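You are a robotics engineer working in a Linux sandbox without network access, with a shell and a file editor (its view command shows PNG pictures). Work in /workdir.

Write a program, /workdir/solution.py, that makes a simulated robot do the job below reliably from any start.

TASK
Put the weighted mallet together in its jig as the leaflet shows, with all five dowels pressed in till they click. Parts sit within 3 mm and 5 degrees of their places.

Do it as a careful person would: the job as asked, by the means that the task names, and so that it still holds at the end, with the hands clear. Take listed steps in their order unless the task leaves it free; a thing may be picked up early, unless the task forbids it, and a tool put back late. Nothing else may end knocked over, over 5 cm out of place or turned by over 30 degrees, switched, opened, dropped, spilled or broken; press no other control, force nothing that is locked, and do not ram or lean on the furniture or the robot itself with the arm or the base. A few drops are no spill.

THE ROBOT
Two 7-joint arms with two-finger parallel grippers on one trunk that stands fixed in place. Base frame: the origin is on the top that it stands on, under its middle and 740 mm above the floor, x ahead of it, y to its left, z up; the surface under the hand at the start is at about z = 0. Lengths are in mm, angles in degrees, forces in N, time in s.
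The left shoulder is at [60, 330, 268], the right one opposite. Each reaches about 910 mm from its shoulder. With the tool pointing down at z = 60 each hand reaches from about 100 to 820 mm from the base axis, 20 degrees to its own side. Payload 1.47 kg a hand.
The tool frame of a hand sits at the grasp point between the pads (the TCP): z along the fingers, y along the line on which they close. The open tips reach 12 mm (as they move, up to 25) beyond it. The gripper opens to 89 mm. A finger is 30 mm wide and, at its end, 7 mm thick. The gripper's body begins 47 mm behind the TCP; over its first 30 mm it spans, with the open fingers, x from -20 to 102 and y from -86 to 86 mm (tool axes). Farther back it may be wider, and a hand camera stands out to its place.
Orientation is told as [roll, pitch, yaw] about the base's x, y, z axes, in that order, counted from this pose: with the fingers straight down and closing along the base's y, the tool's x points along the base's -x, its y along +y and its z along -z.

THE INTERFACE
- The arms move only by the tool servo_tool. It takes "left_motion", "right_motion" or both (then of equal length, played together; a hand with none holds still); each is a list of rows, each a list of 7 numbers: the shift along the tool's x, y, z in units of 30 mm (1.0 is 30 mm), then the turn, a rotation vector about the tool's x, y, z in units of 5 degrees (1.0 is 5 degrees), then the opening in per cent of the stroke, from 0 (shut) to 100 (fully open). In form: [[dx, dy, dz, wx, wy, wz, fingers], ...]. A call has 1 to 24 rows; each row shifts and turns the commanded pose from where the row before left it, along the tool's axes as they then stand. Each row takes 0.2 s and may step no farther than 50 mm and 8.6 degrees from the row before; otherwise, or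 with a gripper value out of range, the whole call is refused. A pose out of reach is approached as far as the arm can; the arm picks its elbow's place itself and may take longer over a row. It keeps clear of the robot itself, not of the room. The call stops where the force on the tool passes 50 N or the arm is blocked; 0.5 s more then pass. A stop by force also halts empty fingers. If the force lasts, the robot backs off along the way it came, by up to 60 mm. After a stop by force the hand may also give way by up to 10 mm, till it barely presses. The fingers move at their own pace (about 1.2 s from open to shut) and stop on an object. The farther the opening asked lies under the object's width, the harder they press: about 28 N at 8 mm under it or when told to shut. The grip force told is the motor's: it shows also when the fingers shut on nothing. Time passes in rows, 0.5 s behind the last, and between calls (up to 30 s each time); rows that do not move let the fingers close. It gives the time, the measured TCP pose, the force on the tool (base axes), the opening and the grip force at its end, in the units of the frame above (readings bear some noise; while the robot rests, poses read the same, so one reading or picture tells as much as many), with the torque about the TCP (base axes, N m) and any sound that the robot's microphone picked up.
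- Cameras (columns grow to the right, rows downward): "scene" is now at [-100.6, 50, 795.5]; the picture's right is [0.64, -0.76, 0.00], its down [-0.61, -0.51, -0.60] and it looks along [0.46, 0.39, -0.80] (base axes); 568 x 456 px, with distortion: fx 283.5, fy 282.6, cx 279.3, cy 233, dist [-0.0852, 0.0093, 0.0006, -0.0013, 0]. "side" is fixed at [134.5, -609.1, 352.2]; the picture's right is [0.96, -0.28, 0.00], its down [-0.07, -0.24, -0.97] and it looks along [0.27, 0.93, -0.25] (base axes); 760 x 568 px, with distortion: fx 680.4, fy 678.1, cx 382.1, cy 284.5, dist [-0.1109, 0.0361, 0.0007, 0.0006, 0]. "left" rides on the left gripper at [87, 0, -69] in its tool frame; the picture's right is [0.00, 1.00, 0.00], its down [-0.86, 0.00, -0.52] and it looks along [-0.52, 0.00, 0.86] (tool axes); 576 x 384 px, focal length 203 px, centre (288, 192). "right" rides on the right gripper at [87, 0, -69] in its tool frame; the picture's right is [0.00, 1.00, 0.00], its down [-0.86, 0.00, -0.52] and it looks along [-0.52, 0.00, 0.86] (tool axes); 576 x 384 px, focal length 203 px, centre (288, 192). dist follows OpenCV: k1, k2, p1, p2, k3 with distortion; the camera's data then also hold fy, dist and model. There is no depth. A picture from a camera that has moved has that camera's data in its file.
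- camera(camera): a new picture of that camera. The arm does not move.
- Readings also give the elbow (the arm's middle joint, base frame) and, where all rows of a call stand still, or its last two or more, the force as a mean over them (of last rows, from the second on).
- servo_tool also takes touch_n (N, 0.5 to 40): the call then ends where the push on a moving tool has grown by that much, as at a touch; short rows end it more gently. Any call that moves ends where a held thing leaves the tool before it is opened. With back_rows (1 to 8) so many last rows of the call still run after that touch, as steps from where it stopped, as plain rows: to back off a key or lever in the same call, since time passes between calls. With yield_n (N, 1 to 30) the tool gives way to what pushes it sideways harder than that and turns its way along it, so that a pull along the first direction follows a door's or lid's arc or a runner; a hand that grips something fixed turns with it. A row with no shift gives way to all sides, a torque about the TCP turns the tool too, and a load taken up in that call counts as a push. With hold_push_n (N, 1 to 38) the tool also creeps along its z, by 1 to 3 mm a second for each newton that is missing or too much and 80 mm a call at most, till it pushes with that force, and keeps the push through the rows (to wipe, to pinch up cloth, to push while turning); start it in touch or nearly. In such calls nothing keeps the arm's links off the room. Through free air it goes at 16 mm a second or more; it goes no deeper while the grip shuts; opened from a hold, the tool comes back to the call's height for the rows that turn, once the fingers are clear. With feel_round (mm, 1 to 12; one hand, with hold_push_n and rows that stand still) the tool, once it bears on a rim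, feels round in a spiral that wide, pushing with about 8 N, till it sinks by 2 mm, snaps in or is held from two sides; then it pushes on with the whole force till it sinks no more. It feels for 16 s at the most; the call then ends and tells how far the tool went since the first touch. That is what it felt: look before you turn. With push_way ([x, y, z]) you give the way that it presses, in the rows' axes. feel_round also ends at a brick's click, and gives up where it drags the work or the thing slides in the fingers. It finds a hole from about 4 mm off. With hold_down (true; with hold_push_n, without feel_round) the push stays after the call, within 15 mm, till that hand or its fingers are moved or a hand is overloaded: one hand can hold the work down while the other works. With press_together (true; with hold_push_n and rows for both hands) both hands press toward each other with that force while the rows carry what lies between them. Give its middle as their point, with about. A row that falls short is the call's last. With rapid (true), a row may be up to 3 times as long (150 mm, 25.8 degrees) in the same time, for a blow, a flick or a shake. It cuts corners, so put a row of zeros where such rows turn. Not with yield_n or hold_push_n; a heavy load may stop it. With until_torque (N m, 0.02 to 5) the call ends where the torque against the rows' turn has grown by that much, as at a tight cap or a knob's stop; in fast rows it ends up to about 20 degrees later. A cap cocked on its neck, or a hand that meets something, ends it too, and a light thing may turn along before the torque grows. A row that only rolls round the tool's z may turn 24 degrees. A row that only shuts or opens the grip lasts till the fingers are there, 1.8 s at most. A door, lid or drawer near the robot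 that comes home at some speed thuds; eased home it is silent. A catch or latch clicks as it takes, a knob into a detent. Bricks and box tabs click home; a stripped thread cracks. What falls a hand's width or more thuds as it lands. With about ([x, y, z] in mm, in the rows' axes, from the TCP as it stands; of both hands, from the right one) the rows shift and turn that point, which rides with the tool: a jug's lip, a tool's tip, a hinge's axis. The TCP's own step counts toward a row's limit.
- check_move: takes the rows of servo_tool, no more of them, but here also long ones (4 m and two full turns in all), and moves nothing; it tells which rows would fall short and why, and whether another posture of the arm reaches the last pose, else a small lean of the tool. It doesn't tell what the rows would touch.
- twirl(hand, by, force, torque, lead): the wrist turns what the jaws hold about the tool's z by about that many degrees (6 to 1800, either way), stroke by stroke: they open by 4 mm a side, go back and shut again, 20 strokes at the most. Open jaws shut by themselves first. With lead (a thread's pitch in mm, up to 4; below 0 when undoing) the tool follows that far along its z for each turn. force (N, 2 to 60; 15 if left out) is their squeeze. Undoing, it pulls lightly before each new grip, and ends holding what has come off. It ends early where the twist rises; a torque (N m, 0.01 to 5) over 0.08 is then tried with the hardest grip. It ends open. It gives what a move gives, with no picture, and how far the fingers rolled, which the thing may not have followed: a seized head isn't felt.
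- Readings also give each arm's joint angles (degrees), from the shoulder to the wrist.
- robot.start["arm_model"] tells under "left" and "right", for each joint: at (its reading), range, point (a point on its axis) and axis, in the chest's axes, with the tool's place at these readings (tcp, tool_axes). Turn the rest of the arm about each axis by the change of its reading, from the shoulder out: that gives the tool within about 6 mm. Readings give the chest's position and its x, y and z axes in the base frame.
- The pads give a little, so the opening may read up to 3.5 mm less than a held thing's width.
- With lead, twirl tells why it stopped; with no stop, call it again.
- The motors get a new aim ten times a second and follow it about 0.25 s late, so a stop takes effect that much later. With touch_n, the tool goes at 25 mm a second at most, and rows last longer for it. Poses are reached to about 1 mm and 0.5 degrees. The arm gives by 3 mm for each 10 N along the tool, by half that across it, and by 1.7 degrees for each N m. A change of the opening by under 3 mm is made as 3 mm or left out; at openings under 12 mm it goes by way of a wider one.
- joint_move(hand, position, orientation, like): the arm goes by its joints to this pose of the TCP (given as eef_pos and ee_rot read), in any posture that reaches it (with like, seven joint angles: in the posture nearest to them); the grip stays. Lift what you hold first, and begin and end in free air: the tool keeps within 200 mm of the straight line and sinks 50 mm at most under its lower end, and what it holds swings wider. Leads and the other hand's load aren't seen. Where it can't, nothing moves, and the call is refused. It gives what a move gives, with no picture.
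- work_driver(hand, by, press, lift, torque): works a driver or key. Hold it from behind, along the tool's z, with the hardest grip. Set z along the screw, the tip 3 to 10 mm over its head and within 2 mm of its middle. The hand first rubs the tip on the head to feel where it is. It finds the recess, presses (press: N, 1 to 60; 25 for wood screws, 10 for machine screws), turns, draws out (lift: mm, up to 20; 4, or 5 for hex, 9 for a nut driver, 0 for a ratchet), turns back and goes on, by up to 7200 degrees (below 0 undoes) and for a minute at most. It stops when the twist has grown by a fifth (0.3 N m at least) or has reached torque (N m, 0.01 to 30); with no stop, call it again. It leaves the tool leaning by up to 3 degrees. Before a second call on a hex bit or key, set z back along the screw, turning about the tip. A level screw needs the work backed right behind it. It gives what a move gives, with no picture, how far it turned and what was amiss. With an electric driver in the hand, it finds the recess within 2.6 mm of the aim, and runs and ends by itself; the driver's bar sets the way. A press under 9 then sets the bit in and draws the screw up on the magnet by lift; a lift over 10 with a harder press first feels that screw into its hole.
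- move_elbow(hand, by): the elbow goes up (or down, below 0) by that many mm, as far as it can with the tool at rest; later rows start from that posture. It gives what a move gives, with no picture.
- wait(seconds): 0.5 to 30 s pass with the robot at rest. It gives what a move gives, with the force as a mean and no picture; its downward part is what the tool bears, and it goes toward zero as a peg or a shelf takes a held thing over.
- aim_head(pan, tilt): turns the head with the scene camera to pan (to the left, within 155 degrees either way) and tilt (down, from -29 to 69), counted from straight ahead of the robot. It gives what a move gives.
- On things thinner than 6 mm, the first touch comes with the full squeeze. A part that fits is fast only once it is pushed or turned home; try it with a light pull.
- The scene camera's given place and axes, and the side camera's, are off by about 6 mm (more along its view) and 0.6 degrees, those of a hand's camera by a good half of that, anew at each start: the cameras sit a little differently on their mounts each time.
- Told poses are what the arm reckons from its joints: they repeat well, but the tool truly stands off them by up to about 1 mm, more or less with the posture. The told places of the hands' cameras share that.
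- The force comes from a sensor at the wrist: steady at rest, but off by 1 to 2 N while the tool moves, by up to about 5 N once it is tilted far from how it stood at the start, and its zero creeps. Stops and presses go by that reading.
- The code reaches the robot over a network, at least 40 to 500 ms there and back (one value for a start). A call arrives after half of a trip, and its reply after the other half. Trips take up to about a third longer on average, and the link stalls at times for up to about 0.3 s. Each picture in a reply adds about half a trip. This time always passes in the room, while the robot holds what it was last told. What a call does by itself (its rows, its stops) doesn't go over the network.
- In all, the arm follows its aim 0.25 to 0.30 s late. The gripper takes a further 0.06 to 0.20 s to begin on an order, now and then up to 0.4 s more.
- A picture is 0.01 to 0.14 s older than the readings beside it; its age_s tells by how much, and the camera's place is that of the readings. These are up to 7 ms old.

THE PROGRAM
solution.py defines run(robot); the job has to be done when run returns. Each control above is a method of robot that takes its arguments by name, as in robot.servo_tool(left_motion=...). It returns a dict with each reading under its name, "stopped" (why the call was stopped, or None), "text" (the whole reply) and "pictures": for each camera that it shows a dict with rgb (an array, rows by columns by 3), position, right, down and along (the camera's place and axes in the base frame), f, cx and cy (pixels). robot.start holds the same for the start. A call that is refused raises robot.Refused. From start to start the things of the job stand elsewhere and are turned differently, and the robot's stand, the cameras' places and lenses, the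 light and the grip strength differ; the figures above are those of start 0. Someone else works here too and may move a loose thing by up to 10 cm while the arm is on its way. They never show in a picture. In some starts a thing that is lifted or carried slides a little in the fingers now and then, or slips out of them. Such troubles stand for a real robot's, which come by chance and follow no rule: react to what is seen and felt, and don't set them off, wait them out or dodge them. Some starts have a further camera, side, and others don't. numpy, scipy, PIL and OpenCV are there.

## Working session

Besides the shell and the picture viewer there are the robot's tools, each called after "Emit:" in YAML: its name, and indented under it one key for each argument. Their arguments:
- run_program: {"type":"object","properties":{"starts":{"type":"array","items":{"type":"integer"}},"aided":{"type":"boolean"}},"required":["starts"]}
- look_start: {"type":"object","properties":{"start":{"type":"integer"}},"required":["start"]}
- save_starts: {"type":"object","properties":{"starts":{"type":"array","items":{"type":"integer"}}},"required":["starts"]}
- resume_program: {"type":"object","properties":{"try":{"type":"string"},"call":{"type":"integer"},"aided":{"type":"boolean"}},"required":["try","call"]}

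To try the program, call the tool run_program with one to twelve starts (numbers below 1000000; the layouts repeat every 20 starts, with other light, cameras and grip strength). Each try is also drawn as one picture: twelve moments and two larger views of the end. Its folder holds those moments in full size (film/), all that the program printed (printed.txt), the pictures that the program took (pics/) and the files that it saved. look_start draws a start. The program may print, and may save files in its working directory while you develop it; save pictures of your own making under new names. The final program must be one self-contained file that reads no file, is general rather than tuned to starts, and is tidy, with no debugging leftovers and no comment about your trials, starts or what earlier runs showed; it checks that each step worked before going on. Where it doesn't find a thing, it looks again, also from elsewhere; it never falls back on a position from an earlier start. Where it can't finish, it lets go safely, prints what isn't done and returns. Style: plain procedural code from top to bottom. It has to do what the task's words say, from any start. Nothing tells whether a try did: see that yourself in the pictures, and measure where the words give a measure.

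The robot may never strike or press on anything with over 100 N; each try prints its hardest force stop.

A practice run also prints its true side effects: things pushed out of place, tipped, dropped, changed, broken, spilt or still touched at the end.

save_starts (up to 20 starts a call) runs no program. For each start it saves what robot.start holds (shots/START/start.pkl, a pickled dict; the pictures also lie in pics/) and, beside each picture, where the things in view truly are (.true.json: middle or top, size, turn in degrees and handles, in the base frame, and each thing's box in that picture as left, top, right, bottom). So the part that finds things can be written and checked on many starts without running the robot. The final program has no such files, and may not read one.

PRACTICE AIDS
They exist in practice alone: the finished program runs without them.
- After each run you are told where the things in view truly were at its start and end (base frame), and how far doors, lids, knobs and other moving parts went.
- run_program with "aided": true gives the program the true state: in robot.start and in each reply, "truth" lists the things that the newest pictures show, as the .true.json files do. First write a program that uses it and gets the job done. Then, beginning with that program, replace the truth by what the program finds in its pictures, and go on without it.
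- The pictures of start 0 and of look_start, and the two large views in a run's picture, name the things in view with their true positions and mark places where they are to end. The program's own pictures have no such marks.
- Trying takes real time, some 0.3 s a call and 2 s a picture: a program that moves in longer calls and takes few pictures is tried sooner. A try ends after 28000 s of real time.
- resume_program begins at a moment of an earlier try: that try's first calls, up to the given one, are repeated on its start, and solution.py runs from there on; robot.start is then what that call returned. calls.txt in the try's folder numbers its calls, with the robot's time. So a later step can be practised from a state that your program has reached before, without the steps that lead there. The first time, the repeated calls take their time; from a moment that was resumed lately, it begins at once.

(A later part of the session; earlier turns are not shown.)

```bash
cd /workdir; ls; wc -l src/*; cat src/p1.py
```

```text
P0.pkl
armshape.py
ba.py
ba2.py
ba3.py
base.py
col.py
ex1.py
ex2.py
ex3.py
ex4.py
kin0.py
lay.py
nominal.py
pics
runs
shots
show.sh
solution.py
src
start0
starts.txt
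tools.py
v
  350 src/p1.py
  439 src/p2.py
  789 total
"""Puts the weighted mallet together in its jig.

The left hand assembles; the right hand only fetches what the left cannot reach. Parts are
found and measured by fitting their edges in the pictures of the hand cameras.
Poses are 4x4 matrices in the base frame, lengths are in mm and angles in degrees.
"""
import itertools
import math

import cv2
import numpy as np
from scipy import fft, ndimage
from scipy.sparse.csgraph import dijkstra
from scipy.spatial import ConvexHull
from scipy.spatial.transform import Rotation

# ---------------------------------------------------------------- The kit and the room

DOWEL_HOLES = [(-19.5, 41), (-19.5, -41), (0, 0), (19.5, 41), (19.5, -41)]
RACK_HOLES = [(-72, 22), (-36, -22), (0, 22), (36, -22), (72, 22)]
CHEEK = dict(boxes=[(-29, 29, -65, 65, 0, 18)], holes=[(x, y, 5.2) for x, y in DOWEL_HOLES],
             period=180, grips=[(0, 58, 0)])

# A thing's frame lies in its underside and is turned as the thing sits in the jig.
# boxes: x0, x1, y0, y1, z0, z1; holes: x, y, radius, in the top of the first box;
# period: the turn that leaves it the same; grips: closing axis, width, x of the best hold;
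# hue: log(red / green) and log(green / blue) against the table's, and their spreads.
KINDS = {
    'jig': dict(boxes=[(-225, 48, -85, 85, 0, 16), (-210, -185, 17.5, 40, 16, 32), (-210, -185, -40, -17.5, 16, 32)],
                holes=[(x, y, 3.7) for x in (-213, 39) for y in (-75, 75)], pocket=(30, 66),
                period=360, hue=(0.14, 0.29, 0.08, 0.1)),
    'rack': dict(boxes=[(-88, 88, -36, 36, 0, 20)], holes=[(x, y, 5.5) for x, y in RACK_HOLES],
                 period=360, hue=(0.18, 0.29, 0.08, 0.1)),
    'marked cheek': dict(CHEEK, hue=(0.25, 0.18, 0.1, 0.08)),
    'red cheek': dict(CHEEK, hue=(0.66, 0.2, 0.18, 0.12)),
    'handle': dict(boxes=[(-35.5, 35.5, -16, 16, 0, 22), (-224, -35.5, -16, 16, 0, 22)], holes=[(0, 0, 5.5)],
                   bevels=[0, 5], period=360, grips=[(1, 32, -80)], hue=(0.11, 0.27, 0.08, 0.1)),
    'block': dict(boxes=[(-29, 29, -24, 24, 0, 22)], holes=[(-19.5, 0, 5.5), (0, 0, 10.5), (19.5, 0, 5.5)],
                  period=180, grips=[(0, 58, 0), (1, 48, 0)], hue=(0.11, 0.28, 0.08, 0.1)),
    'weight': dict(boxes=[(-10, 10, -10, 10, 0, 21)], radius=10, chamfer=1.0, holes=[(0, 0, 9.4)],
                   hue=(0.18, 0.72, 0.12, 0.22)),
    'dowel': dict(boxes=[(-5, 5, -5, 5, 0, 54)], radius=5, chamfer=1.5, hue=(0.17, 0.28, 0.08, 0.1)),
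    'leaflet': dict(boxes=[(0, 150, -215, 215, 0, 330)]),
    'wall': dict(boxes=[(-1500, 1500, 0, 300, -100, 1500)]),
    'column': dict(boxes=[(-52, 52, -52, 52, 0, 200), (-64, 64, -64, 64, 0, 16)], radius=52),
    'trunk': dict(boxes=[(-45, 45, -45, 45, 0, 900)], radius=45),
}
LEAFLET_LEAN = 36
LOOSE_PARTS = ['marked cheek', 'red cheek', 'handle', 'block', 'block', 'weight', 'weight']

# The leaflet's steps: the part, its x and y in the jig, and the heights of its underside
# when seated, where it first meets the work, and where the fingers let it go.
STEPS = ([('marked cheek', 0, 0, 8, 16, 12)]
         + [('dowel', x, y, 12, 26, 17) for x, y in DOWEL_HOLES]
         + [('handle', 0, 0, 26, 66, 26)]
         + [('block', 0, y, 26, 66, 26) for y in (41, -41)]
         + [('weight', 0, y, 26, 48, 40) for y in (41, -41)]
         + [('red cheek', 0, 0, 48, 66, 48)])

SHOULDERS = {'left': np.array([60.0, 330.0, 268.0]), 'right': np.array([60.0, -330.0, 268.0])}
STROKE = 88.7
CARRY_HEIGHT = 82
CLUTTER_HEIGHT = 45

robot_state = {}
things = []
chance = np.random.default_rng(0)


class Trouble(Exception):
    """Something did not go as it should; the step can be tried again."""


# ---------------------------------------------------------------- Geometry

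def shift(x=0.0, y=0.0, z=0.0):
    pose = np.eye(4)
    pose[:3, 3] = x, y, z
    return pose


def turn(x=0.0, y=0.0, z=0.0):
    """The pose that turns by this rotation vector."""
    pose = np.eye(4)
    pose[:3, :3] = cv2.Rodrigues(np.radians([x, y, z]))[0]
    return pose


def inverse(pose):
    back = np.eye(4)
    back[:3, :3] = pose[:3, :3].T
    back[:3, 3] = -pose[:3, 3] @ pose[:3, :3]
    return back


def carried(pose, points):
    return np.asarray(points, float) @ pose[:3, :3].T + pose[:3, 3]


def unit(vectors):
    return vectors / (np.linalg.norm(vectors, axis=-1, keepdims=True) + 1e-12)


def angle_between(a, b):
    return math.degrees(math.acos(np.clip(unit(np.asarray(a, float)) @ unit(np.asarray(b, float)), -1, 1)))


def turn_between(a, b):
    """The rotation vector from pose a to pose b, in the axes of a."""
    return Rotation.from_matrix(a[:3, :3].T @ b[:3, :3]).as_rotvec(degrees=True)


def tilt_of(pose):
    return angle_between(pose[:3, 2], (0, 0, 1))


def heading_of(vector):
    return math.degrees(math.atan2(vector[1], vector[0]))


FINGERS_DOWN = turn(y=180)


def box_corners(box):
    return np.array(list(itertools.product(box[0:2], box[2:4], box[4:6])), float)


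def box_skin(box, spacing):
    """Points all over the faces of a box."""
    ticks = [np.linspace(a, b, max(2, math.ceil((b - a) / spacing) + 1)) for a, b in zip(box[0::2], box[1::2])]
    points = np.array(list(itertools.product(*ticks)))
    return points[(np.isclose(points, box[0::2]) | np.isclose(points, box[1::2])).any(1)]


def is_round(thing):
    return 'radius' in KINDS[thing['kind']]


def body_corners(kind):
    """The corners of each convex body of a kind."""
    spec = KINDS[kind]
    if 'radius' in spec:
        radius, chamfer, height = spec['radius'], spec['chamfer'], spec['boxes'][0][5]
        rings = [(radius - chamfer, 0), (radius, chamfer), (radius, height - chamfer), (radius - chamfer, height)]
        angles = np.radians(np.arange(0, 360, 18))
        return [np.array([(r * math.cos(a), r * math.sin(a), z) for r, z in rings for a in angles])]
    bodies = []
    for box, bevel in itertools.zip_longest(spec['boxes'], spec.get('bevels', []), fillvalue=0):
        narrow = np.add(box, (0, 0, bevel, -bevel, 0, 0))
        low = np.add(box, (0, 0, 0, 0, bevel, -bevel))
        bodies.append(np.unique(np.vstack([box_corners(narrow), box_corners(low)]), axis=0))
    return bodies


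def edge_samples(a, b, normal_a, normal_b):
    count = max(1, round(np.linalg.norm(b - a) / 5))
    return [np.r_[a + (b - a) * (i + 0.5) / count, unit(b - a), normal_a, normal_b] for i in range(count)]


def model_edges(kind):
    """Rows of points on a kind's edges: place, direction, and the normals of the two faces."""
    spec, rows = KINDS[kind], []
    for corners in body_corners(kind):
        hull = ConvexHull(corners)
        normals = hull.equations[:, :3]
        for i, neighbours in enumerate(hull.neighbors):
            for j in neighbours:
                if j > i and normals[i] @ normals[j] < 0.999:
                    a, b = corners[np.intersect1d(hull.simplices[i], hull.simplices[j])]
                    rows += edge_samples(a, b, normals[i], normals[j])
    top, up, down = spec['boxes'][0][5], (0, 0, 1), (0, 0, -1)
    for x, y, radius in spec.get('holes', []):
        for a in np.linspace(0, 2 * np.pi, 12 if radius < 8 else 20, endpoint=False):
            c, s = math.cos(a), math.sin(a)
            rows.append(np.r_[x + radius * c, y + radius * s, top, -s, c, 0, up, down])
    if 'pocket' in spec:
        x, y = spec['pocket']
        rim = np.array([(x, y, top), (-x, y, top), (-x, -y, top), (x, -y, top)], float)
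        for a, b in zip(rim, np.roll(rim, 1, axis=0)):
            rows += edge_samples(a, b, up, down)
    return np.array(rows)


def prepare_models():
    for kind, spec in KINDS.items():
        if 'hue' in spec:
            spec['edges'] = model_edges(kind)
            spec['corners'] = np.vstack(body_corners(kind))
            spec['middle'] = (spec['corners'].min(0) + spec['corners'].max(0)) / 2
            spec['skin'] = np.vstack([box_skin(box, 10) for box in spec['boxes']])


def middle_of(thing):
    return carried(thing['pose'], KINDS[thing['kind']]['middle'])


def foot_of(thing):
    return carried(thing['pose'], KINDS[thing['kind']]['corners'])[:, 2].min()


def all_of(kind):
    return [thing for thing in things if thing['kind'] == kind]


def others_than(*left_out):
    return [thing for thing in things if all(thing is not out for out in left_out) and not thing.get('lost')]


def solids_of(chosen):
    """The boxes of these things: frames that map points into them, half sizes, corner radii."""
    frames, halves, radii = [], [], []
    for thing in chosen:
        spec = KINDS[thing['kind']]
        for box in thing.get('boxes') or spec['boxes']:
            low, high = np.array(box[0::2], float), np.array(box[1::2], float)
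            frames.append(inverse(thing['pose'] @ shift(*(low + high) / 2)))
            halves.append((high - low) / 2)
            radii.append(spec.get('radius', 0.0))
    return np.reshape(frames, (-1, 4, 4)), np.reshape(halves, (-1, 3)), np.array(radii, float)


def solid_distances(points, solids):
    """For each solid, the distances of the points from it."""
    frames, halves, radii = solids
    local = points @ frames[:, :3, :3].transpose(0, 2, 1) + frames[:, None, :3, 3]
    out = np.abs(local) - halves[:, None]
    across = out[..., :2] + radii[:, None, None]
    sideways = np.linalg.norm(np.maximum(across, 0), axis=2) + np.minimum(across.max(2), 0) - radii[:, None]
    inside = np.minimum(np.maximum(sideways, out[..., 2]), 0)
    return np.hypot(np.maximum(sideways, 0), np.maximum(out[..., 2], 0)) + inside


def solids_near(solids, point, reach):
    near = solid_distances(np.array([point]), solids)[:, 0] < reach
    return tuple(part[near] for part in solids)


def clearances(points, solids):
    """How far each point is from the nearest solid or the table."""
    return np.vstack([solid_distances(points, solids), points[:, 2]]).min(0)


# ---------------------------------------------------------------- The shape and reach of the arms

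def fingertip(gap):
    """How far the tips stand beyond the TCP at this opening."""
    return -29.9 + math.sqrt(55 ** 2 - ((gap - 17) / 2) ** 2)


def finger_boxes(gap, grow=0.0):
    """Pads, knuckles and links of both fingers, widened outward by grow."""
    tip, boxes = fingertip(gap), []
    for thickness, start, end in ((7.5, 0, 16), (13, 16, 37), (22, 37, 52), (42, 52, 110)):
        inner, outer = gap / 2, gap / 2 + thickness + grow
        for y0, y1 in ((inner, outer), (-outer, -inner)):
            boxes.append((-15 - grow, 15 + grow, y0, y1, tip - end, tip - start))
    return boxes


def hand_points(gap, grow=0.0):
    """Points all over the gripper and its camera, in the tool frame."""
    known, key = robot_state['hand points'], (round(gap), grow)
    if key not in known:
        body = [(-24, 24, -56, 56, -80, -47), (-39, 39, -56, 56, -180, -80), (39, 103, -25, 25, -115, -66)]
        fingers = finger_boxes(gap, grow)
        known[key] = np.vstack([box_skin(box, 6) for box in fingers[:4]]
                               + [box_skin(box, 12) for box in fingers[4:6]]
                               + [box_skin(box, 22) for box in fingers[6:] + body])
    return known[key]


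def forward(hand, joints):
    """The tool's pose at these joint angles, and a point and the axis of each joint."""
    model = robot_state['model'][hand]
    rotation, offset, points, axes = np.eye(3), np.array([0, 0, SHOULDERS[hand][2]]), [], []
    for point, axis, change in zip(model['point'], model['axis'], np.radians(joints - model['at'])):
        points.append(rotation @ point + offset)
        axes.append(rotation @ axis)
        rotation = rotation @ cv2.Rodrigues(axis * change)[0]
        offset = points[-1] - rotation @ point
    tool = shift(*(rotation @ model['tcp'] + offset))
    tool[:3, :3] = rotation @ model['tool_axes'].T
    return tool, np.array(points), np.array(axes)


def solve_joints(hand, tool, seed):
    """Joint angles near the seed that give this pose with the seed's third joint, or None."""
    joints, free = np.array(seed, float), [0, 1, 3, 4, 5, 6]
    for _ in range(30):
        now, points, axes = forward(hand, joints)
        error = np.r_[(tool[:3, 3] - now[:3, 3]) / 300, cv2.Rodrigues(tool[:3, :3] @ now[:3, :3].T)[0][:, 0]]
        if np.abs(error).max() < 3e-4:
            joints = (joints + 180) % 360 - 180
            return joints if within_limits(hand, joints) else None
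        jacobian = np.vstack([np.cross(axes, now[:3, 3] - points).T / 300, axes.T])[:, free]
        step = jacobian.T @ np.linalg.solve(jacobian @ jacobian.T + 1e-4 * np.eye(6), error)
        joints[free] += np.degrees(step) * min(1, 0.5 / np.abs(step).max())
    return None


def within_limits(hand, joints):
    low, high = robot_state['model'][hand]['range'].T
    return bool(np.all((joints > low + 5) & (joints < high - 5)))


def arm_balls(hand, joints):
    """The tool's pose, and the centres and radii of balls that cover the arm from the shoulder on."""
    tool, points, axes = forward(hand, joints)
    shoulder, elbow, wrist = points[1] - 68 * axes[1], points[3] + 75 * axes[3], points[5]
    centres = [points[1], shoulder, *np.linspace(shoulder, points[2], 4)[1:], points[3],
               *np.linspace(elbow, wrist, 5), wrist - 60 * axes[5], points[6], points[6] + 60 * tool[:3, 2]]
    return tool, np.array(centres), np.array([58] * 5 + [55] * 3 + [48] * 4 + [45] * 2)


def obstacles_for(hand, *left_out):
    """The solids of all things and of the other arm."""
    other = 'right' if hand == 'left' else 'left'
    tool, centres, radii = arm_balls(other, joints_of(other))
    links = [dict(kind='trunk', pose=shift(*centre), boxes=[(-r, r) * 3]) for centre, r in zip(centres, radii)]
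    gripper = dict(kind='wall', pose=tool, boxes=[(-40, 103, -88, 88, -180, 25)])
    return solids_of(others_than(*left_out) + links + [gripper])


def arm_clearance(hand, joints, solids):
    """How far the arm is from the solids, and its wrist from its own shoulder."""
    _, centres, radii = arm_balls(hand, joints)
    own = np.linalg.norm(centres[:3, None] - centres[None, -4:], axis=2) - radii[:3, None] - radii[None, -4:]
    return min((clearances(centres[1:], solids) - radii[1:]).min(), own.min() + 15)


def posture_for(hand, tools, solids):
    """Joint angles for the last of these poses, in a posture that reaches all of them safely; or None."""
    reach = max(np.linalg.norm(carried(tool, (0, 0, -247)) - SHOULDERS[hand]) for tool in tools)
    if reach > 700:
        return None
    side = -1 if hand == 'left' else 1
    bearing = heading_of(carried(tools[0], (0, 0, -247)) - SHOULDERS[hand])
    roll = side * (bearing - heading_of(tools[0][:3, 1]) - 90)
    for swivel, flipped in [(0, 0), (20, 0), (-20, 0), (0, 1), (40, 0), (-40, 0), (25, 1), (-25, 1),
                            (60, 0), (-60, 0), (50, 1), (-50, 1), (80, 0), (-80, 0)]:
        joints = np.array([side * bearing - swivel, -10, swivel, 135, 0, 50, roll], float)
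        if flipped:
            joints += (0, -10, 0, 20, 180, -90, 180)
        for tool in tools:
            joints = solve_joints(hand, tool, joints)
            if joints is None or arm_clearance(hand, joints, solids) < 25:
                break
        else:
            return joints
    return None
```

```bash
cd /workdir; cat src/p2.py
```

```text
# ---------------------------------------------------------------- Moving

def reading(hand, name):
    return np.array(robot_state['reading'][f'{hand}_{name}'], float)


def joints_of(hand):
    return reading(hand, 'joint angles')


def gap_of(hand):
    return float(reading(hand, 'finger_gap'))


def tool_of(hand):
    tool = shift(*reading(hand, 'eef_pos'))
    tool[:3, :3] = Rotation.from_euler('xyz', reading(hand, 'ee_rot'), degrees=True).as_matrix()
    return tool @ FINGERS_DOWN


def load_of(hand):
    """What this hand holds: the thing, its pose in the tool frame and its width; or None."""
    return robot_state['load'].get(hand)


def call(control, **arguments):
    """Uses a control and keeps its readings; a held thing moves along, and its loss is a Trouble."""
    robot = robot_state['robot']
    try:
        reply = getattr(robot, control)(**arguments)
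    except robot.Refused as refusal:
        raise Trouble(f'{control} was refused: {refusal}') from None
    robot_state['reading'] = reply
    robot_state['heard'] += str(reply.get('heard', ''))
    stopped = reply['stopped'] or ''
    for hand, load in list(robot_state['load'].items()):
        thing = load['thing']
        thing['pose'] = tool_of(hand) @ load['grip']
        if 'left the tool' in stopped or abs(gap_of(hand) - load['width']) > 4:
            del robot_state['load'][hand]
            thing['lost'] = True
            robot_state['aim'][hand] = tool_of(hand)
            raise Trouble(f"the {thing['kind']} slipped out of the fingers")
    return stopped


def glide(hand, target, stride=20.0, touch=None):
    """Moves the tool along a straight line; says whether it was stopped on the way."""
    start = robot_state['aim'][hand]
    way, rotation = target[:3, 3] - start[:3, 3], turn_between(start, target)
    count = max(1, math.ceil(np.linalg.norm(way) / stride), math.ceil(np.linalg.norm(rotation) / 5))
    rows = [[*(way @ (start @ turn(*rotation * i / count))[:3, :3] / count / 30), *(rotation / count / 5),
             robot_state['opening'][hand]] for i in range(count)]
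    robot_state['aim'][hand] = target
    for first in range(0, count, 24):
        options = {f'{hand}_motion': np.array(rows[first:first + 24]).tolist()}
        if touch:
            options['touch_n'] = touch
        stopped = call('servo_tool', **options)
        if stopped:
            aim = tool_of(hand)
            if "row's line" in stopped:
                share = (aim[:3, 3] - start[:3, 3]) @ way / (way @ way + 1e-9)
                aim = shift(*way * share) @ start @ turn(*rotation * np.clip(share, 0, 1))
            robot_state['aim'][hand] = aim
            return True
    return False


def set_gap(hand, gap):
    robot_state['opening'][hand] = float(np.clip(100 * gap / STROKE, 0, 100))
    glide(hand, robot_state['aim'][hand])


def outline_of(hand):
    """Points on the hand and on what it holds, in the tool frame."""
    points, load = hand_points(gap_of(hand)), load_of(hand)
    return np.vstack([points, carried(load['grip'], KINDS[load['thing']['kind']]['skin'])]) if load else points


def surroundings(hand):
    return obstacles_for(hand, *[load['thing'] for load in robot_state['load'].values()])


def raised(tool, outline, height=CARRY_HEIGHT):
    """This pose, lifted till the lowest point of the outline is at least at that height."""
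    return shift(z=max(0.0, height - carried(tool, outline)[:, 2].min())) @ tool


def rise(hand, height=CARRY_HEIGHT):
    aim = robot_state['aim'][hand]
    target = raised(aim, outline_of(hand), height)
    if target[2, 3] > aim[2, 3] + 2 and glide(hand, target):
        raise Trouble('the hand was stopped on its way up')


def room_left(hand, joints, outline, solids):
    """The clearances of the arm and of the hand with its load, on the way through free air."""
    tool = forward(hand, joints)[0]
    points = carried(tool, outline)
    free = clearances(points, solids_near(solids, tool[:3, 3], 330)).min()
    return np.array([arm_clearance(hand, joints, solids), min(free, points[:, 2].min() - CLUTTER_HEIGHT)])


def route(hand, goal):
    """Joint angles to pass through, so that the arm gets to the goal clear of everything."""
    start, outline, solids = joints_of(hand), outline_of(hand), surroundings(hand)
    at_ends = np.minimum(room_left(hand, start, outline, solids), room_left(hand, goal, outline, solids))
    needed = np.minimum((25, 12), at_ends - 3)

    def clear(a, b):
        shares = np.linspace(0, 1, int(np.abs(b - a).max() / 2.5) + 3)[1:-1]
        return all((room_left(hand, a + (b - a) * share, outline, solids) >= needed).all()
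                   for share in chance.permutation(shares))

    if clear(start, goal):
        return [goal]
    nodes = [start, goal]
    for spread in np.linspace(0.1, 1.5, 400):
        node = start + (goal - start) * chance.uniform(-0.1, 1.1) + chance.normal(0, spread, 7) * (25, 20, 25, 20, 20, 20, 0)
        if (within_limits(hand, node) and forward(hand, node)[0][2, 2] < -0.4
                and (room_left(hand, node, outline, solids) >= (30, 15)).all()):
            nodes.append(node)
    nodes = np.array(nodes)
    lengths = np.linalg.norm((nodes[:, None] - nodes[None]) * (1, 1.5, 1, 1, 0.6, 0.6, 0.3), axis=2) + 25
    checked = set()
    for _ in range(600):
        before = dijkstra(lengths, indices=1, return_predecessors=True)[1]
        if before[0] < 0:
            break
        path = [0]
        while path[-1] != 1:
            path.append(before[path[-1]])
        for a, b in zip(path, path[1:]):
            if (a, b) not in checked and not clear(nodes[a], nodes[b]):
                lengths[a, b] = lengths[b, a] = np.inf
                break
            checked.add((a, b))
        else:
            return list(nodes[path[1:]])
    raise Trouble('there is no free way for the arm')


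def travel(hand, target, posture=None):
    """Takes the tool to a pose in free air."""
    rise(hand)
    if posture is None:
        posture = posture_for(hand, [target], surroundings(hand))
    if posture is None:
        raise Trouble('a place is out of reach')
    way = route(hand, posture)
    for joints in way:
        tool = target if joints is way[-1] else forward(hand, joints)[0]
        angles = Rotation.from_matrix((tool @ FINGERS_DOWN)[:3, :3]).as_euler('xyz', degrees=True)
        stopped = call('joint_move', hand=hand, position=tool[:3, 3].tolist(), orientation=angles.tolist(),
                       like=joints.tolist())
        robot_state['aim'][hand] = tool_of(hand) if stopped else tool
        if stopped:
            raise Trouble(f'the arm was stopped on its way: {stopped}')


def park(hand):
    """Takes the arm out of the other's way, with its camera looking ahead."""
    side = 1 if hand == 'left' else -1
    for x, y in ((320, 420), (340, 330), (330, 260)):
        target = shift(x, side * y, 320) @ turn(z=-35 * side) @ FINGERS_DOWN
        if np.linalg.norm(tool_of(hand)[:3, 3] - target[:3, 3]) < 5:
            return
        posture = posture_for(hand, [target], surroundings(hand))
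        if posture is not None:
            travel(hand, target, posture)
            return


def push_down(hand, lowest, force):
    """Pushes straight down until a click, that height of the TCP or that force; says whether it clicked.

    Under load the arm also gives way sideways, which would tilt and wedge the work, so
    the aim is led against that, step by step.
    """
    line, at_rest = robot_state['aim'][hand], reading(hand, 'contact_force')[2]
    robot_state['heard'] = ''
    for _ in range(25):
        aim, now = robot_state['aim'][hand][:3, 3], tool_of(hand)[:3, 3]
        if now[2] <= lowest or reading(hand, 'contact_force')[2] - at_rest > force:
            break
        squeeze = max(0.0, now[2] - aim[2])
        lead = (aim - now)[:2] * (1 + 0.7 / squeeze if squeeze > 1 else 1)
        if glide(hand, shift(*np.clip(lead, -9, 9), aim[2] - 1.2 - line[2, 3]) @ line):
            break
        if 'snap' in robot_state['heard'] or 'click' in robot_state['heard']:
            break
    glide(hand, shift(z=tool_of(hand)[2, 3] - line[2, 3]) @ line)
    return 'snap' in robot_state['heard'] or 'click' in robot_state['heard']


# ---------------------------------------------------------------- Seeing

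NOMINAL_MOUNT = shift(86.7, 0, -69.5) @ turn(y=-31.14) @ turn(z=90)


def hues_of(rgb):
    """log(red / green), log(green / blue) and the log of the brightness at each pixel."""
    logs = np.log(cv2.GaussianBlur(rgb, (0, 0), 1.0) + 6)
    return np.dstack([logs[..., 0] - logs[..., 1], logs[..., 1] - logs[..., 2], logs.mean(2)])


def grey_of(hues):
    """The hue that this camera gives the grey table."""
    pixels = hues[:220].reshape(-1, 3)
    pixels = pixels[pixels[:, 2] > np.percentile(pixels[:, 2], 15), :2]
    grey = np.array([0.04, 0.0])
    for reach in (0.2, 0.12, 0.07, 0.05):
        near = np.linalg.norm(pixels - grey, axis=1) < reach
        grey = np.median(pixels[near], axis=0) if near.any() else grey
    return np.r_[grey, 0].astype(np.float32)


def view_from(hand, picture):
    rgb = np.asarray(picture['rgb'], np.float32)
    hues = hues_of(rgb)
    red, green, blue = cv2.split(cv2.GaussianBlur(rgb, (0, 0), 1.0))
    shades = np.dstack([cv2.GaussianBlur(rgb.mean(2), (0, 0), 0.65), 1.3 * (red - green), 1.3 * (green - blue)])
    grey = robot_state['grey'].setdefault(hand, grey_of(hues))
    return dict(hand=hand, tool=tool_of(hand), gap=gap_of(hand), shades=shades, hues=hues - grey,
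                focal=picture['f'], centre=np.array([picture['cx'], picture['cy']]) - 0.5)


def look(hand):
    call('wait', seconds=0.5)
    return view_from(hand, robot_state['robot'].camera(camera=hand)['pictures'][hand])


def camera_of(view):
    return view['tool'] @ robot_state['mount'][view['hand']]


def project(view, points):
    """The pixels of these points, and their depths."""
    local = carried(inverse(camera_of(view)), points)
    depth = np.maximum(local[..., 2], 1.0)
    return local[..., :2] / depth[..., None] * view['focal'] + view['centre'], depth


def sample(image, pixels, interpolation=cv2.INTER_LINEAR):
    pixels = np.clip(pixels, -10, 1000).astype(np.float32)
    return cv2.remap(image, pixels[..., 0], pixels[..., 1], interpolation, borderMode=cv2.BORDER_REPLICATE)


def open_pixels(view):
    """1 where the picture shows neither its own border nor the gripper, else 0."""
    mask = np.zeros(view['shades'].shape[:2], np.float32)
    mask[4:-4, 4:-4] = 1
    for box in finger_boxes(view['gap']) + [(-40, 24, -56, 56, -75, -47)]:
        corners = box_corners(box)
        corners[:, 2] = np.maximum(corners[:, 2], -75)
        pixels = project(view, carried(view['tool'], corners))[0]
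        cv2.fillConvexPoly(mask, cv2.convexHull(np.round(pixels).astype(np.int32)), 0)
    return mask


def in_sight(view, points, blockers):
    """Which of the points are in the picture and hidden neither by the gripper nor by these solids."""
    frames, halves, _ = blockers
    eye = camera_of(view)[:3, 3]
    starts = (points + 2.5 * unit(eye - points)) @ frames[:, :3, :3].transpose(0, 2, 1) + frames[:, None, :3, 3]
    ways = (frames[:, :3, :3] @ eye + frames[:, :3, 3])[:, None] - starts
    ways = np.where(np.abs(ways) < 1e-9, 1e-9, ways)
    a, b = (halves[:, None] - starts) / ways, (-halves[:, None] - starts) / ways
    hidden = (np.maximum(np.minimum(a, b).max(2), 0) < np.minimum(np.maximum(a, b).min(2), 1)).any(0)
    pixels, depth = project(view, points)
    return ~hidden & (depth > 30) & (sample(open_pixels(view), pixels[None])[0] > 0.99)


def edges_facing(kind, pose, eye):
    """The places and directions of the edges that show from this point: outlines and sharp creases."""
    edges = KINDS[kind]['edges']
    toward = unit(carried(inverse(pose), eye) - edges[:, :3])
    a, b = (toward * edges[:, 6:9]).sum(1), (toward * edges[:, 9:12]).sum(1)
    sharp = (edges[:, 6:9] * edges[:, 9:12]).sum(1) < 0.3
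    more, less = np.maximum(a, b), np.minimum(a, b)
    shown = np.where(sharp, (more > 0.12) & ((less < 0.02) | (less > 0.12)), (more > 1e-3) & (less <= 1e-3))
    return carried(pose, edges[shown, :3]), edges[shown, 3:6] @ pose[:3, :3].T


def trace_edges(thing, view, width, blockers):
    """Looks for the thing's edges up to width pixels from where they should be.

    Gives the points in sight, their normals in the picture, the offsets found and how clear they are.
    """
    points, directions = edges_facing(thing['kind'], thing['pose'], camera_of(view)[:3, 3])
    seen = in_sight(view, points, blockers) if len(points) else np.zeros(0, bool)
    if not seen.any():
        return np.zeros((0, 3)), np.zeros((0, 2)), np.zeros(0), np.zeros(0)
    points, directions = points[seen], directions[seen]
    pixels = project(view, points)[0]
    along = unit(project(view, points + 0.1 * directions)[0] - pixels)
    normals = along[:, ::-1] * (1, -1)
    steps = np.arange(-width - 1, width + 1.01, 0.5)
    lines = pixels[:, None] + steps[None, :, None] * normals[:, None]
    left, middle, right = (sample(view['shades'], lines + side * along[:, None], cv2.INTER_CUBIC) for side in (-1, 0, 1))
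    mean = (left + middle + right) / 3
    across = np.linalg.norm(mean[:, 2:] - mean[:, :-2], axis=2)
    lengthwise = np.linalg.norm(right - left, axis=2)[:, 2:-2] / 2
    before, at, after, steps = across[:, :-2], across[:, 1:-1], across[:, 2:], steps[2:-2]
    clear = at ** 2 / (at ** 2 + 4 * lengthwise ** 2 + 9) * ((at >= before) & (at > after))
    rows, best = np.arange(len(points)), (clear * at ** 0.3 * np.exp(-0.5 * (steps / width) ** 2)).argmax(1)
    before, at, after = before[rows, best], at[rows, best], after[rows, best]
    offsets = steps[best] + np.clip(0.25 * (before - after) / np.minimum(before - 2 * at + after, -1e-6), -0.3, 0.3)
    return points, normals, offsets, clear[rows, best]


def blockers_of(thing):
    return solids_near(solids_of(others_than(thing, thing.get('stands for'))), middle_of(thing), 300)


def fit(entries, views, widths=(6, 4, 2.5, 1.5, 1.5), mount=None):
    """Moves things till their edges lie on those in the pictures.

    Each entry is a thing, the axes in which it may move, and how far it is likely to be off along and
    about them. With mount (six such figures) the camera's place on the hand is fitted too.
    """
    slack = np.concatenate([entry[2] for entry in entries] + [mount or (0,) * 6]) * np.tile(
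        np.r_[1, 1, 1, np.radians([1, 1, 1])], len(entries) + 1)
    moved = np.zeros(len(slack))
    blockers = [blockers_of(entry[0]) for entry in entries]
    for width in widths:
        rows, offsets, weights = [], [], []
        for (number, (thing, axes, _)), view in itertools.product(enumerate(entries), views):
            points, normals, found, clear = trace_edges(thing, view, width, blockers[number])
            camera = camera_of(view)
            local = carried(inverse(camera), points)
            slope = np.c_[normals, -(normals * local[:, :2]).sum(1) / local[:, 2]] * view['focal'] / local[:, 2:]
            in_world = slope @ camera[:3, :3].T
            block = np.zeros((len(points), len(slack)))
            block[:, 6 * number:6 * number + 6] = np.c_[in_world @ axes, np.cross(points - middle_of(thing), in_world) @ axes]
            block[:, -6:] = -np.c_[slope, np.cross(local, slope)]
            rows.append(block * slack)
            offsets.append(found)
            weights.append(clear ** 2)
        rows, offsets, weights = np.vstack(rows), np.concatenate(offsets), np.concatenate(weights)
        step = np.zeros(len(slack))
        for scale in (1.0, 0.5, 0.3, 0.3):
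            robust = 2 * weights / (1 + ((offsets - rows @ step) / (scale * width)) ** 2)
            step = np.linalg.solve(rows.T @ (rows * robust[:, None]) + np.eye(len(slack)), rows.T @ (robust * offsets) - moved)
        moved += step
        step = (step * slack).reshape(-1, 6)
        for (thing, axes, _), change in zip(entries, step):
            middle = middle_of(thing)
            thing['pose'] = (shift(*middle + axes @ change[:3]) @ turn(*np.degrees(axes @ change[3:]))
                             @ shift(*-middle) @ thing['pose'])
        if mount:
            hand = views[0]['hand']
            robot_state['mount'][hand] = robot_state['mount'][hand] @ shift(*step[-1, :3]) @ turn(*np.degrees(step[-1, 3:]))


def flat(thing, reach, spin):
    """An entry for fit: the thing slides and turns on what it lies on."""
    return thing, np.eye(3), (reach, reach, 0, 0, 0, spin)


def likeness(kind, hues):
    u, v, spread_u, spread_v = KINDS[kind]['hue']
    return np.exp(-0.5 * (((hues[..., 0] - u) / spread_u) ** 2 + ((hues[..., 1] - v) / spread_v) ** 2))


def support(thing, views):
    """How well the pictures bear the thing out, by its edges and by its colour: each from 0 to 1."""
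    blockers, middle = blockers_of(thing), middle_of(thing)
    edges, colours = np.array([0.0, 1e-9]), np.array([0.0, 1e-9])
    for view in views:
        weight = (200 / np.linalg.norm(camera_of(view)[:3, 3] - middle)) ** 3
        points, _, offsets, clear = trace_edges(thing, view, 2, blockers)
        if len(points):
            edges += weight * np.array([(clear * np.exp(-0.5 * (offsets / 0.9) ** 2)).sum(), len(points) + 3])
            inner = np.vstack([points + unit(middle - points) * depth for depth in (3, 6)])
            alike = likeness(thing['kind'], sample(view['hues'], project(view, inner)[0][None])[0])
            colours += weight * np.array([alike.sum(), len(alike)])
    return edges[0] / edges[1], colours[0] / colours[1]


def plan_view(views, plane, reach, pitch):
    """For each view: its shades and hues drawn onto a square of this plane, and how much each cell counts."""
    ticks = np.arange(-reach, reach + pitch, pitch)
    grid = np.dstack([*np.meshgrid(ticks, ticks, indexing='ij'), np.zeros((len(ticks),) * 2)])
    points = carried(plane, grid)
    for view in views:
        pixels, depth = project(view, points)
        toward = camera_of(view)[:3, 3] - points
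        distance = np.linalg.norm(toward, axis=2)
        weight = (sample(open_pixels(view), pixels) > 0.99) * (depth > 30) * (
            200 * np.maximum(toward @ plane[:3, 2], 0) / distance ** 2) ** 2
        weight = cv2.erode(weight.astype(np.float32), np.ones((5, 5), np.uint8))
        yield sample(view['shades'], pixels), sample(view['hues'], pixels), weight


def best_matches(field, pattern, spins, pitch, gain, count):
    """Slides and turns a pattern (x, y, value) over a field; gives scores with poses in the field's plane."""
    size = len(field)
    padded = fft.next_fast_len(size + int(np.abs(pattern[0]).max() * 1.1 / pitch))
    spectrum = fft.fft2(field.astype(np.complex64), (padded, padded))
    best, best_spin = np.full(field.shape, -1.0, np.float32), np.zeros(field.shape)
    for spin in spins:
        cells = np.round(pattern[0] @ turn(z=spin)[:2, :2].T / pitch).astype(int)
        kernel = np.zeros((padded, padded), np.complex64)
        twist = np.exp(2j * math.radians(spin)) if np.iscomplexobj(pattern[1]) else 1
        np.add.at(kernel, (cells[:, 0], cells[:, 1]), pattern[1] * twist / len(cells))
        score = fft.ifft2(spectrum * np.conj(fft.fft2(kernel)))[:size, :size].real * gain
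        best_spin[score > best] = spin
        best = np.maximum(best, score)
    peaks = np.argwhere(best == ndimage.maximum_filter(best, int(12 / pitch) * 2 + 1))
    peaks = peaks[np.argsort(-best[peaks[:, 0], peaks[:, 1]])[:count]]
    return [(best[i, j], shift((i - size // 2) * pitch, (j - size // 2) * pitch) @ turn(z=best_spin[i, j])) for i, j in peaks]


def search(kind, views, ground, stance, reach, count=4):
    """Scores and poses at which a thing of this kind, turned by stance, may rest on the ground plane."""
    spec = KINDS[kind]
    resting = stance @ shift(*-spec['middle'])
    resting = shift(z=-carried(resting, spec['corners'])[:, 2].min()) @ resting
    points, directions = edges_facing(kind, resting, (0, 0, 1e6))
    height, size = np.median(points[:, 2]), np.linalg.norm(points[:, :2], axis=1).max()
    pitch = 1.5 if size < 50 else 2.0
    reach = pitch * math.ceil((reach + size) / pitch)
    edges, colour, total = 0, 0, 1e-6
    for shades, hues, weight in plan_view(views, ground @ shift(z=height), reach, pitch):
        slopes = (cv2.Sobel(shades, cv2.CV_32F, 0, 1) + 1j * cv2.Sobel(shades, cv2.CV_32F, 1, 0)) / 8
        edges = edges + weight * (slopes ** 2).sum(2) / ((np.abs(slopes) ** 2).sum(2) + 25)
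        colour, total = colour + weight * likeness(kind, hues), total + weight
    gain = np.sqrt(cv2.GaussianBlur(colour / total, (0, 0), min(size, 35) / 2 / pitch))
    normals = (directions[:, 1] - 1j * directions[:, 0]) ** 2
    upright = tilt_of(stance) < 1
    period = spec.get('period', 1) if upright else 360 if kind == 'handle' else 180
    spins = np.arange(0, period, min(8, 200 / size))
    matches = best_matches(edges / total, (points[:, :2], normals), spins, pitch, gain, count)
    flips = (0, 180) if period == 360 else (0,)
    return [(score, ground @ pose @ turn(z=flip) @ resting) for score, pose in matches for flip in flips if score > 0.12]
```

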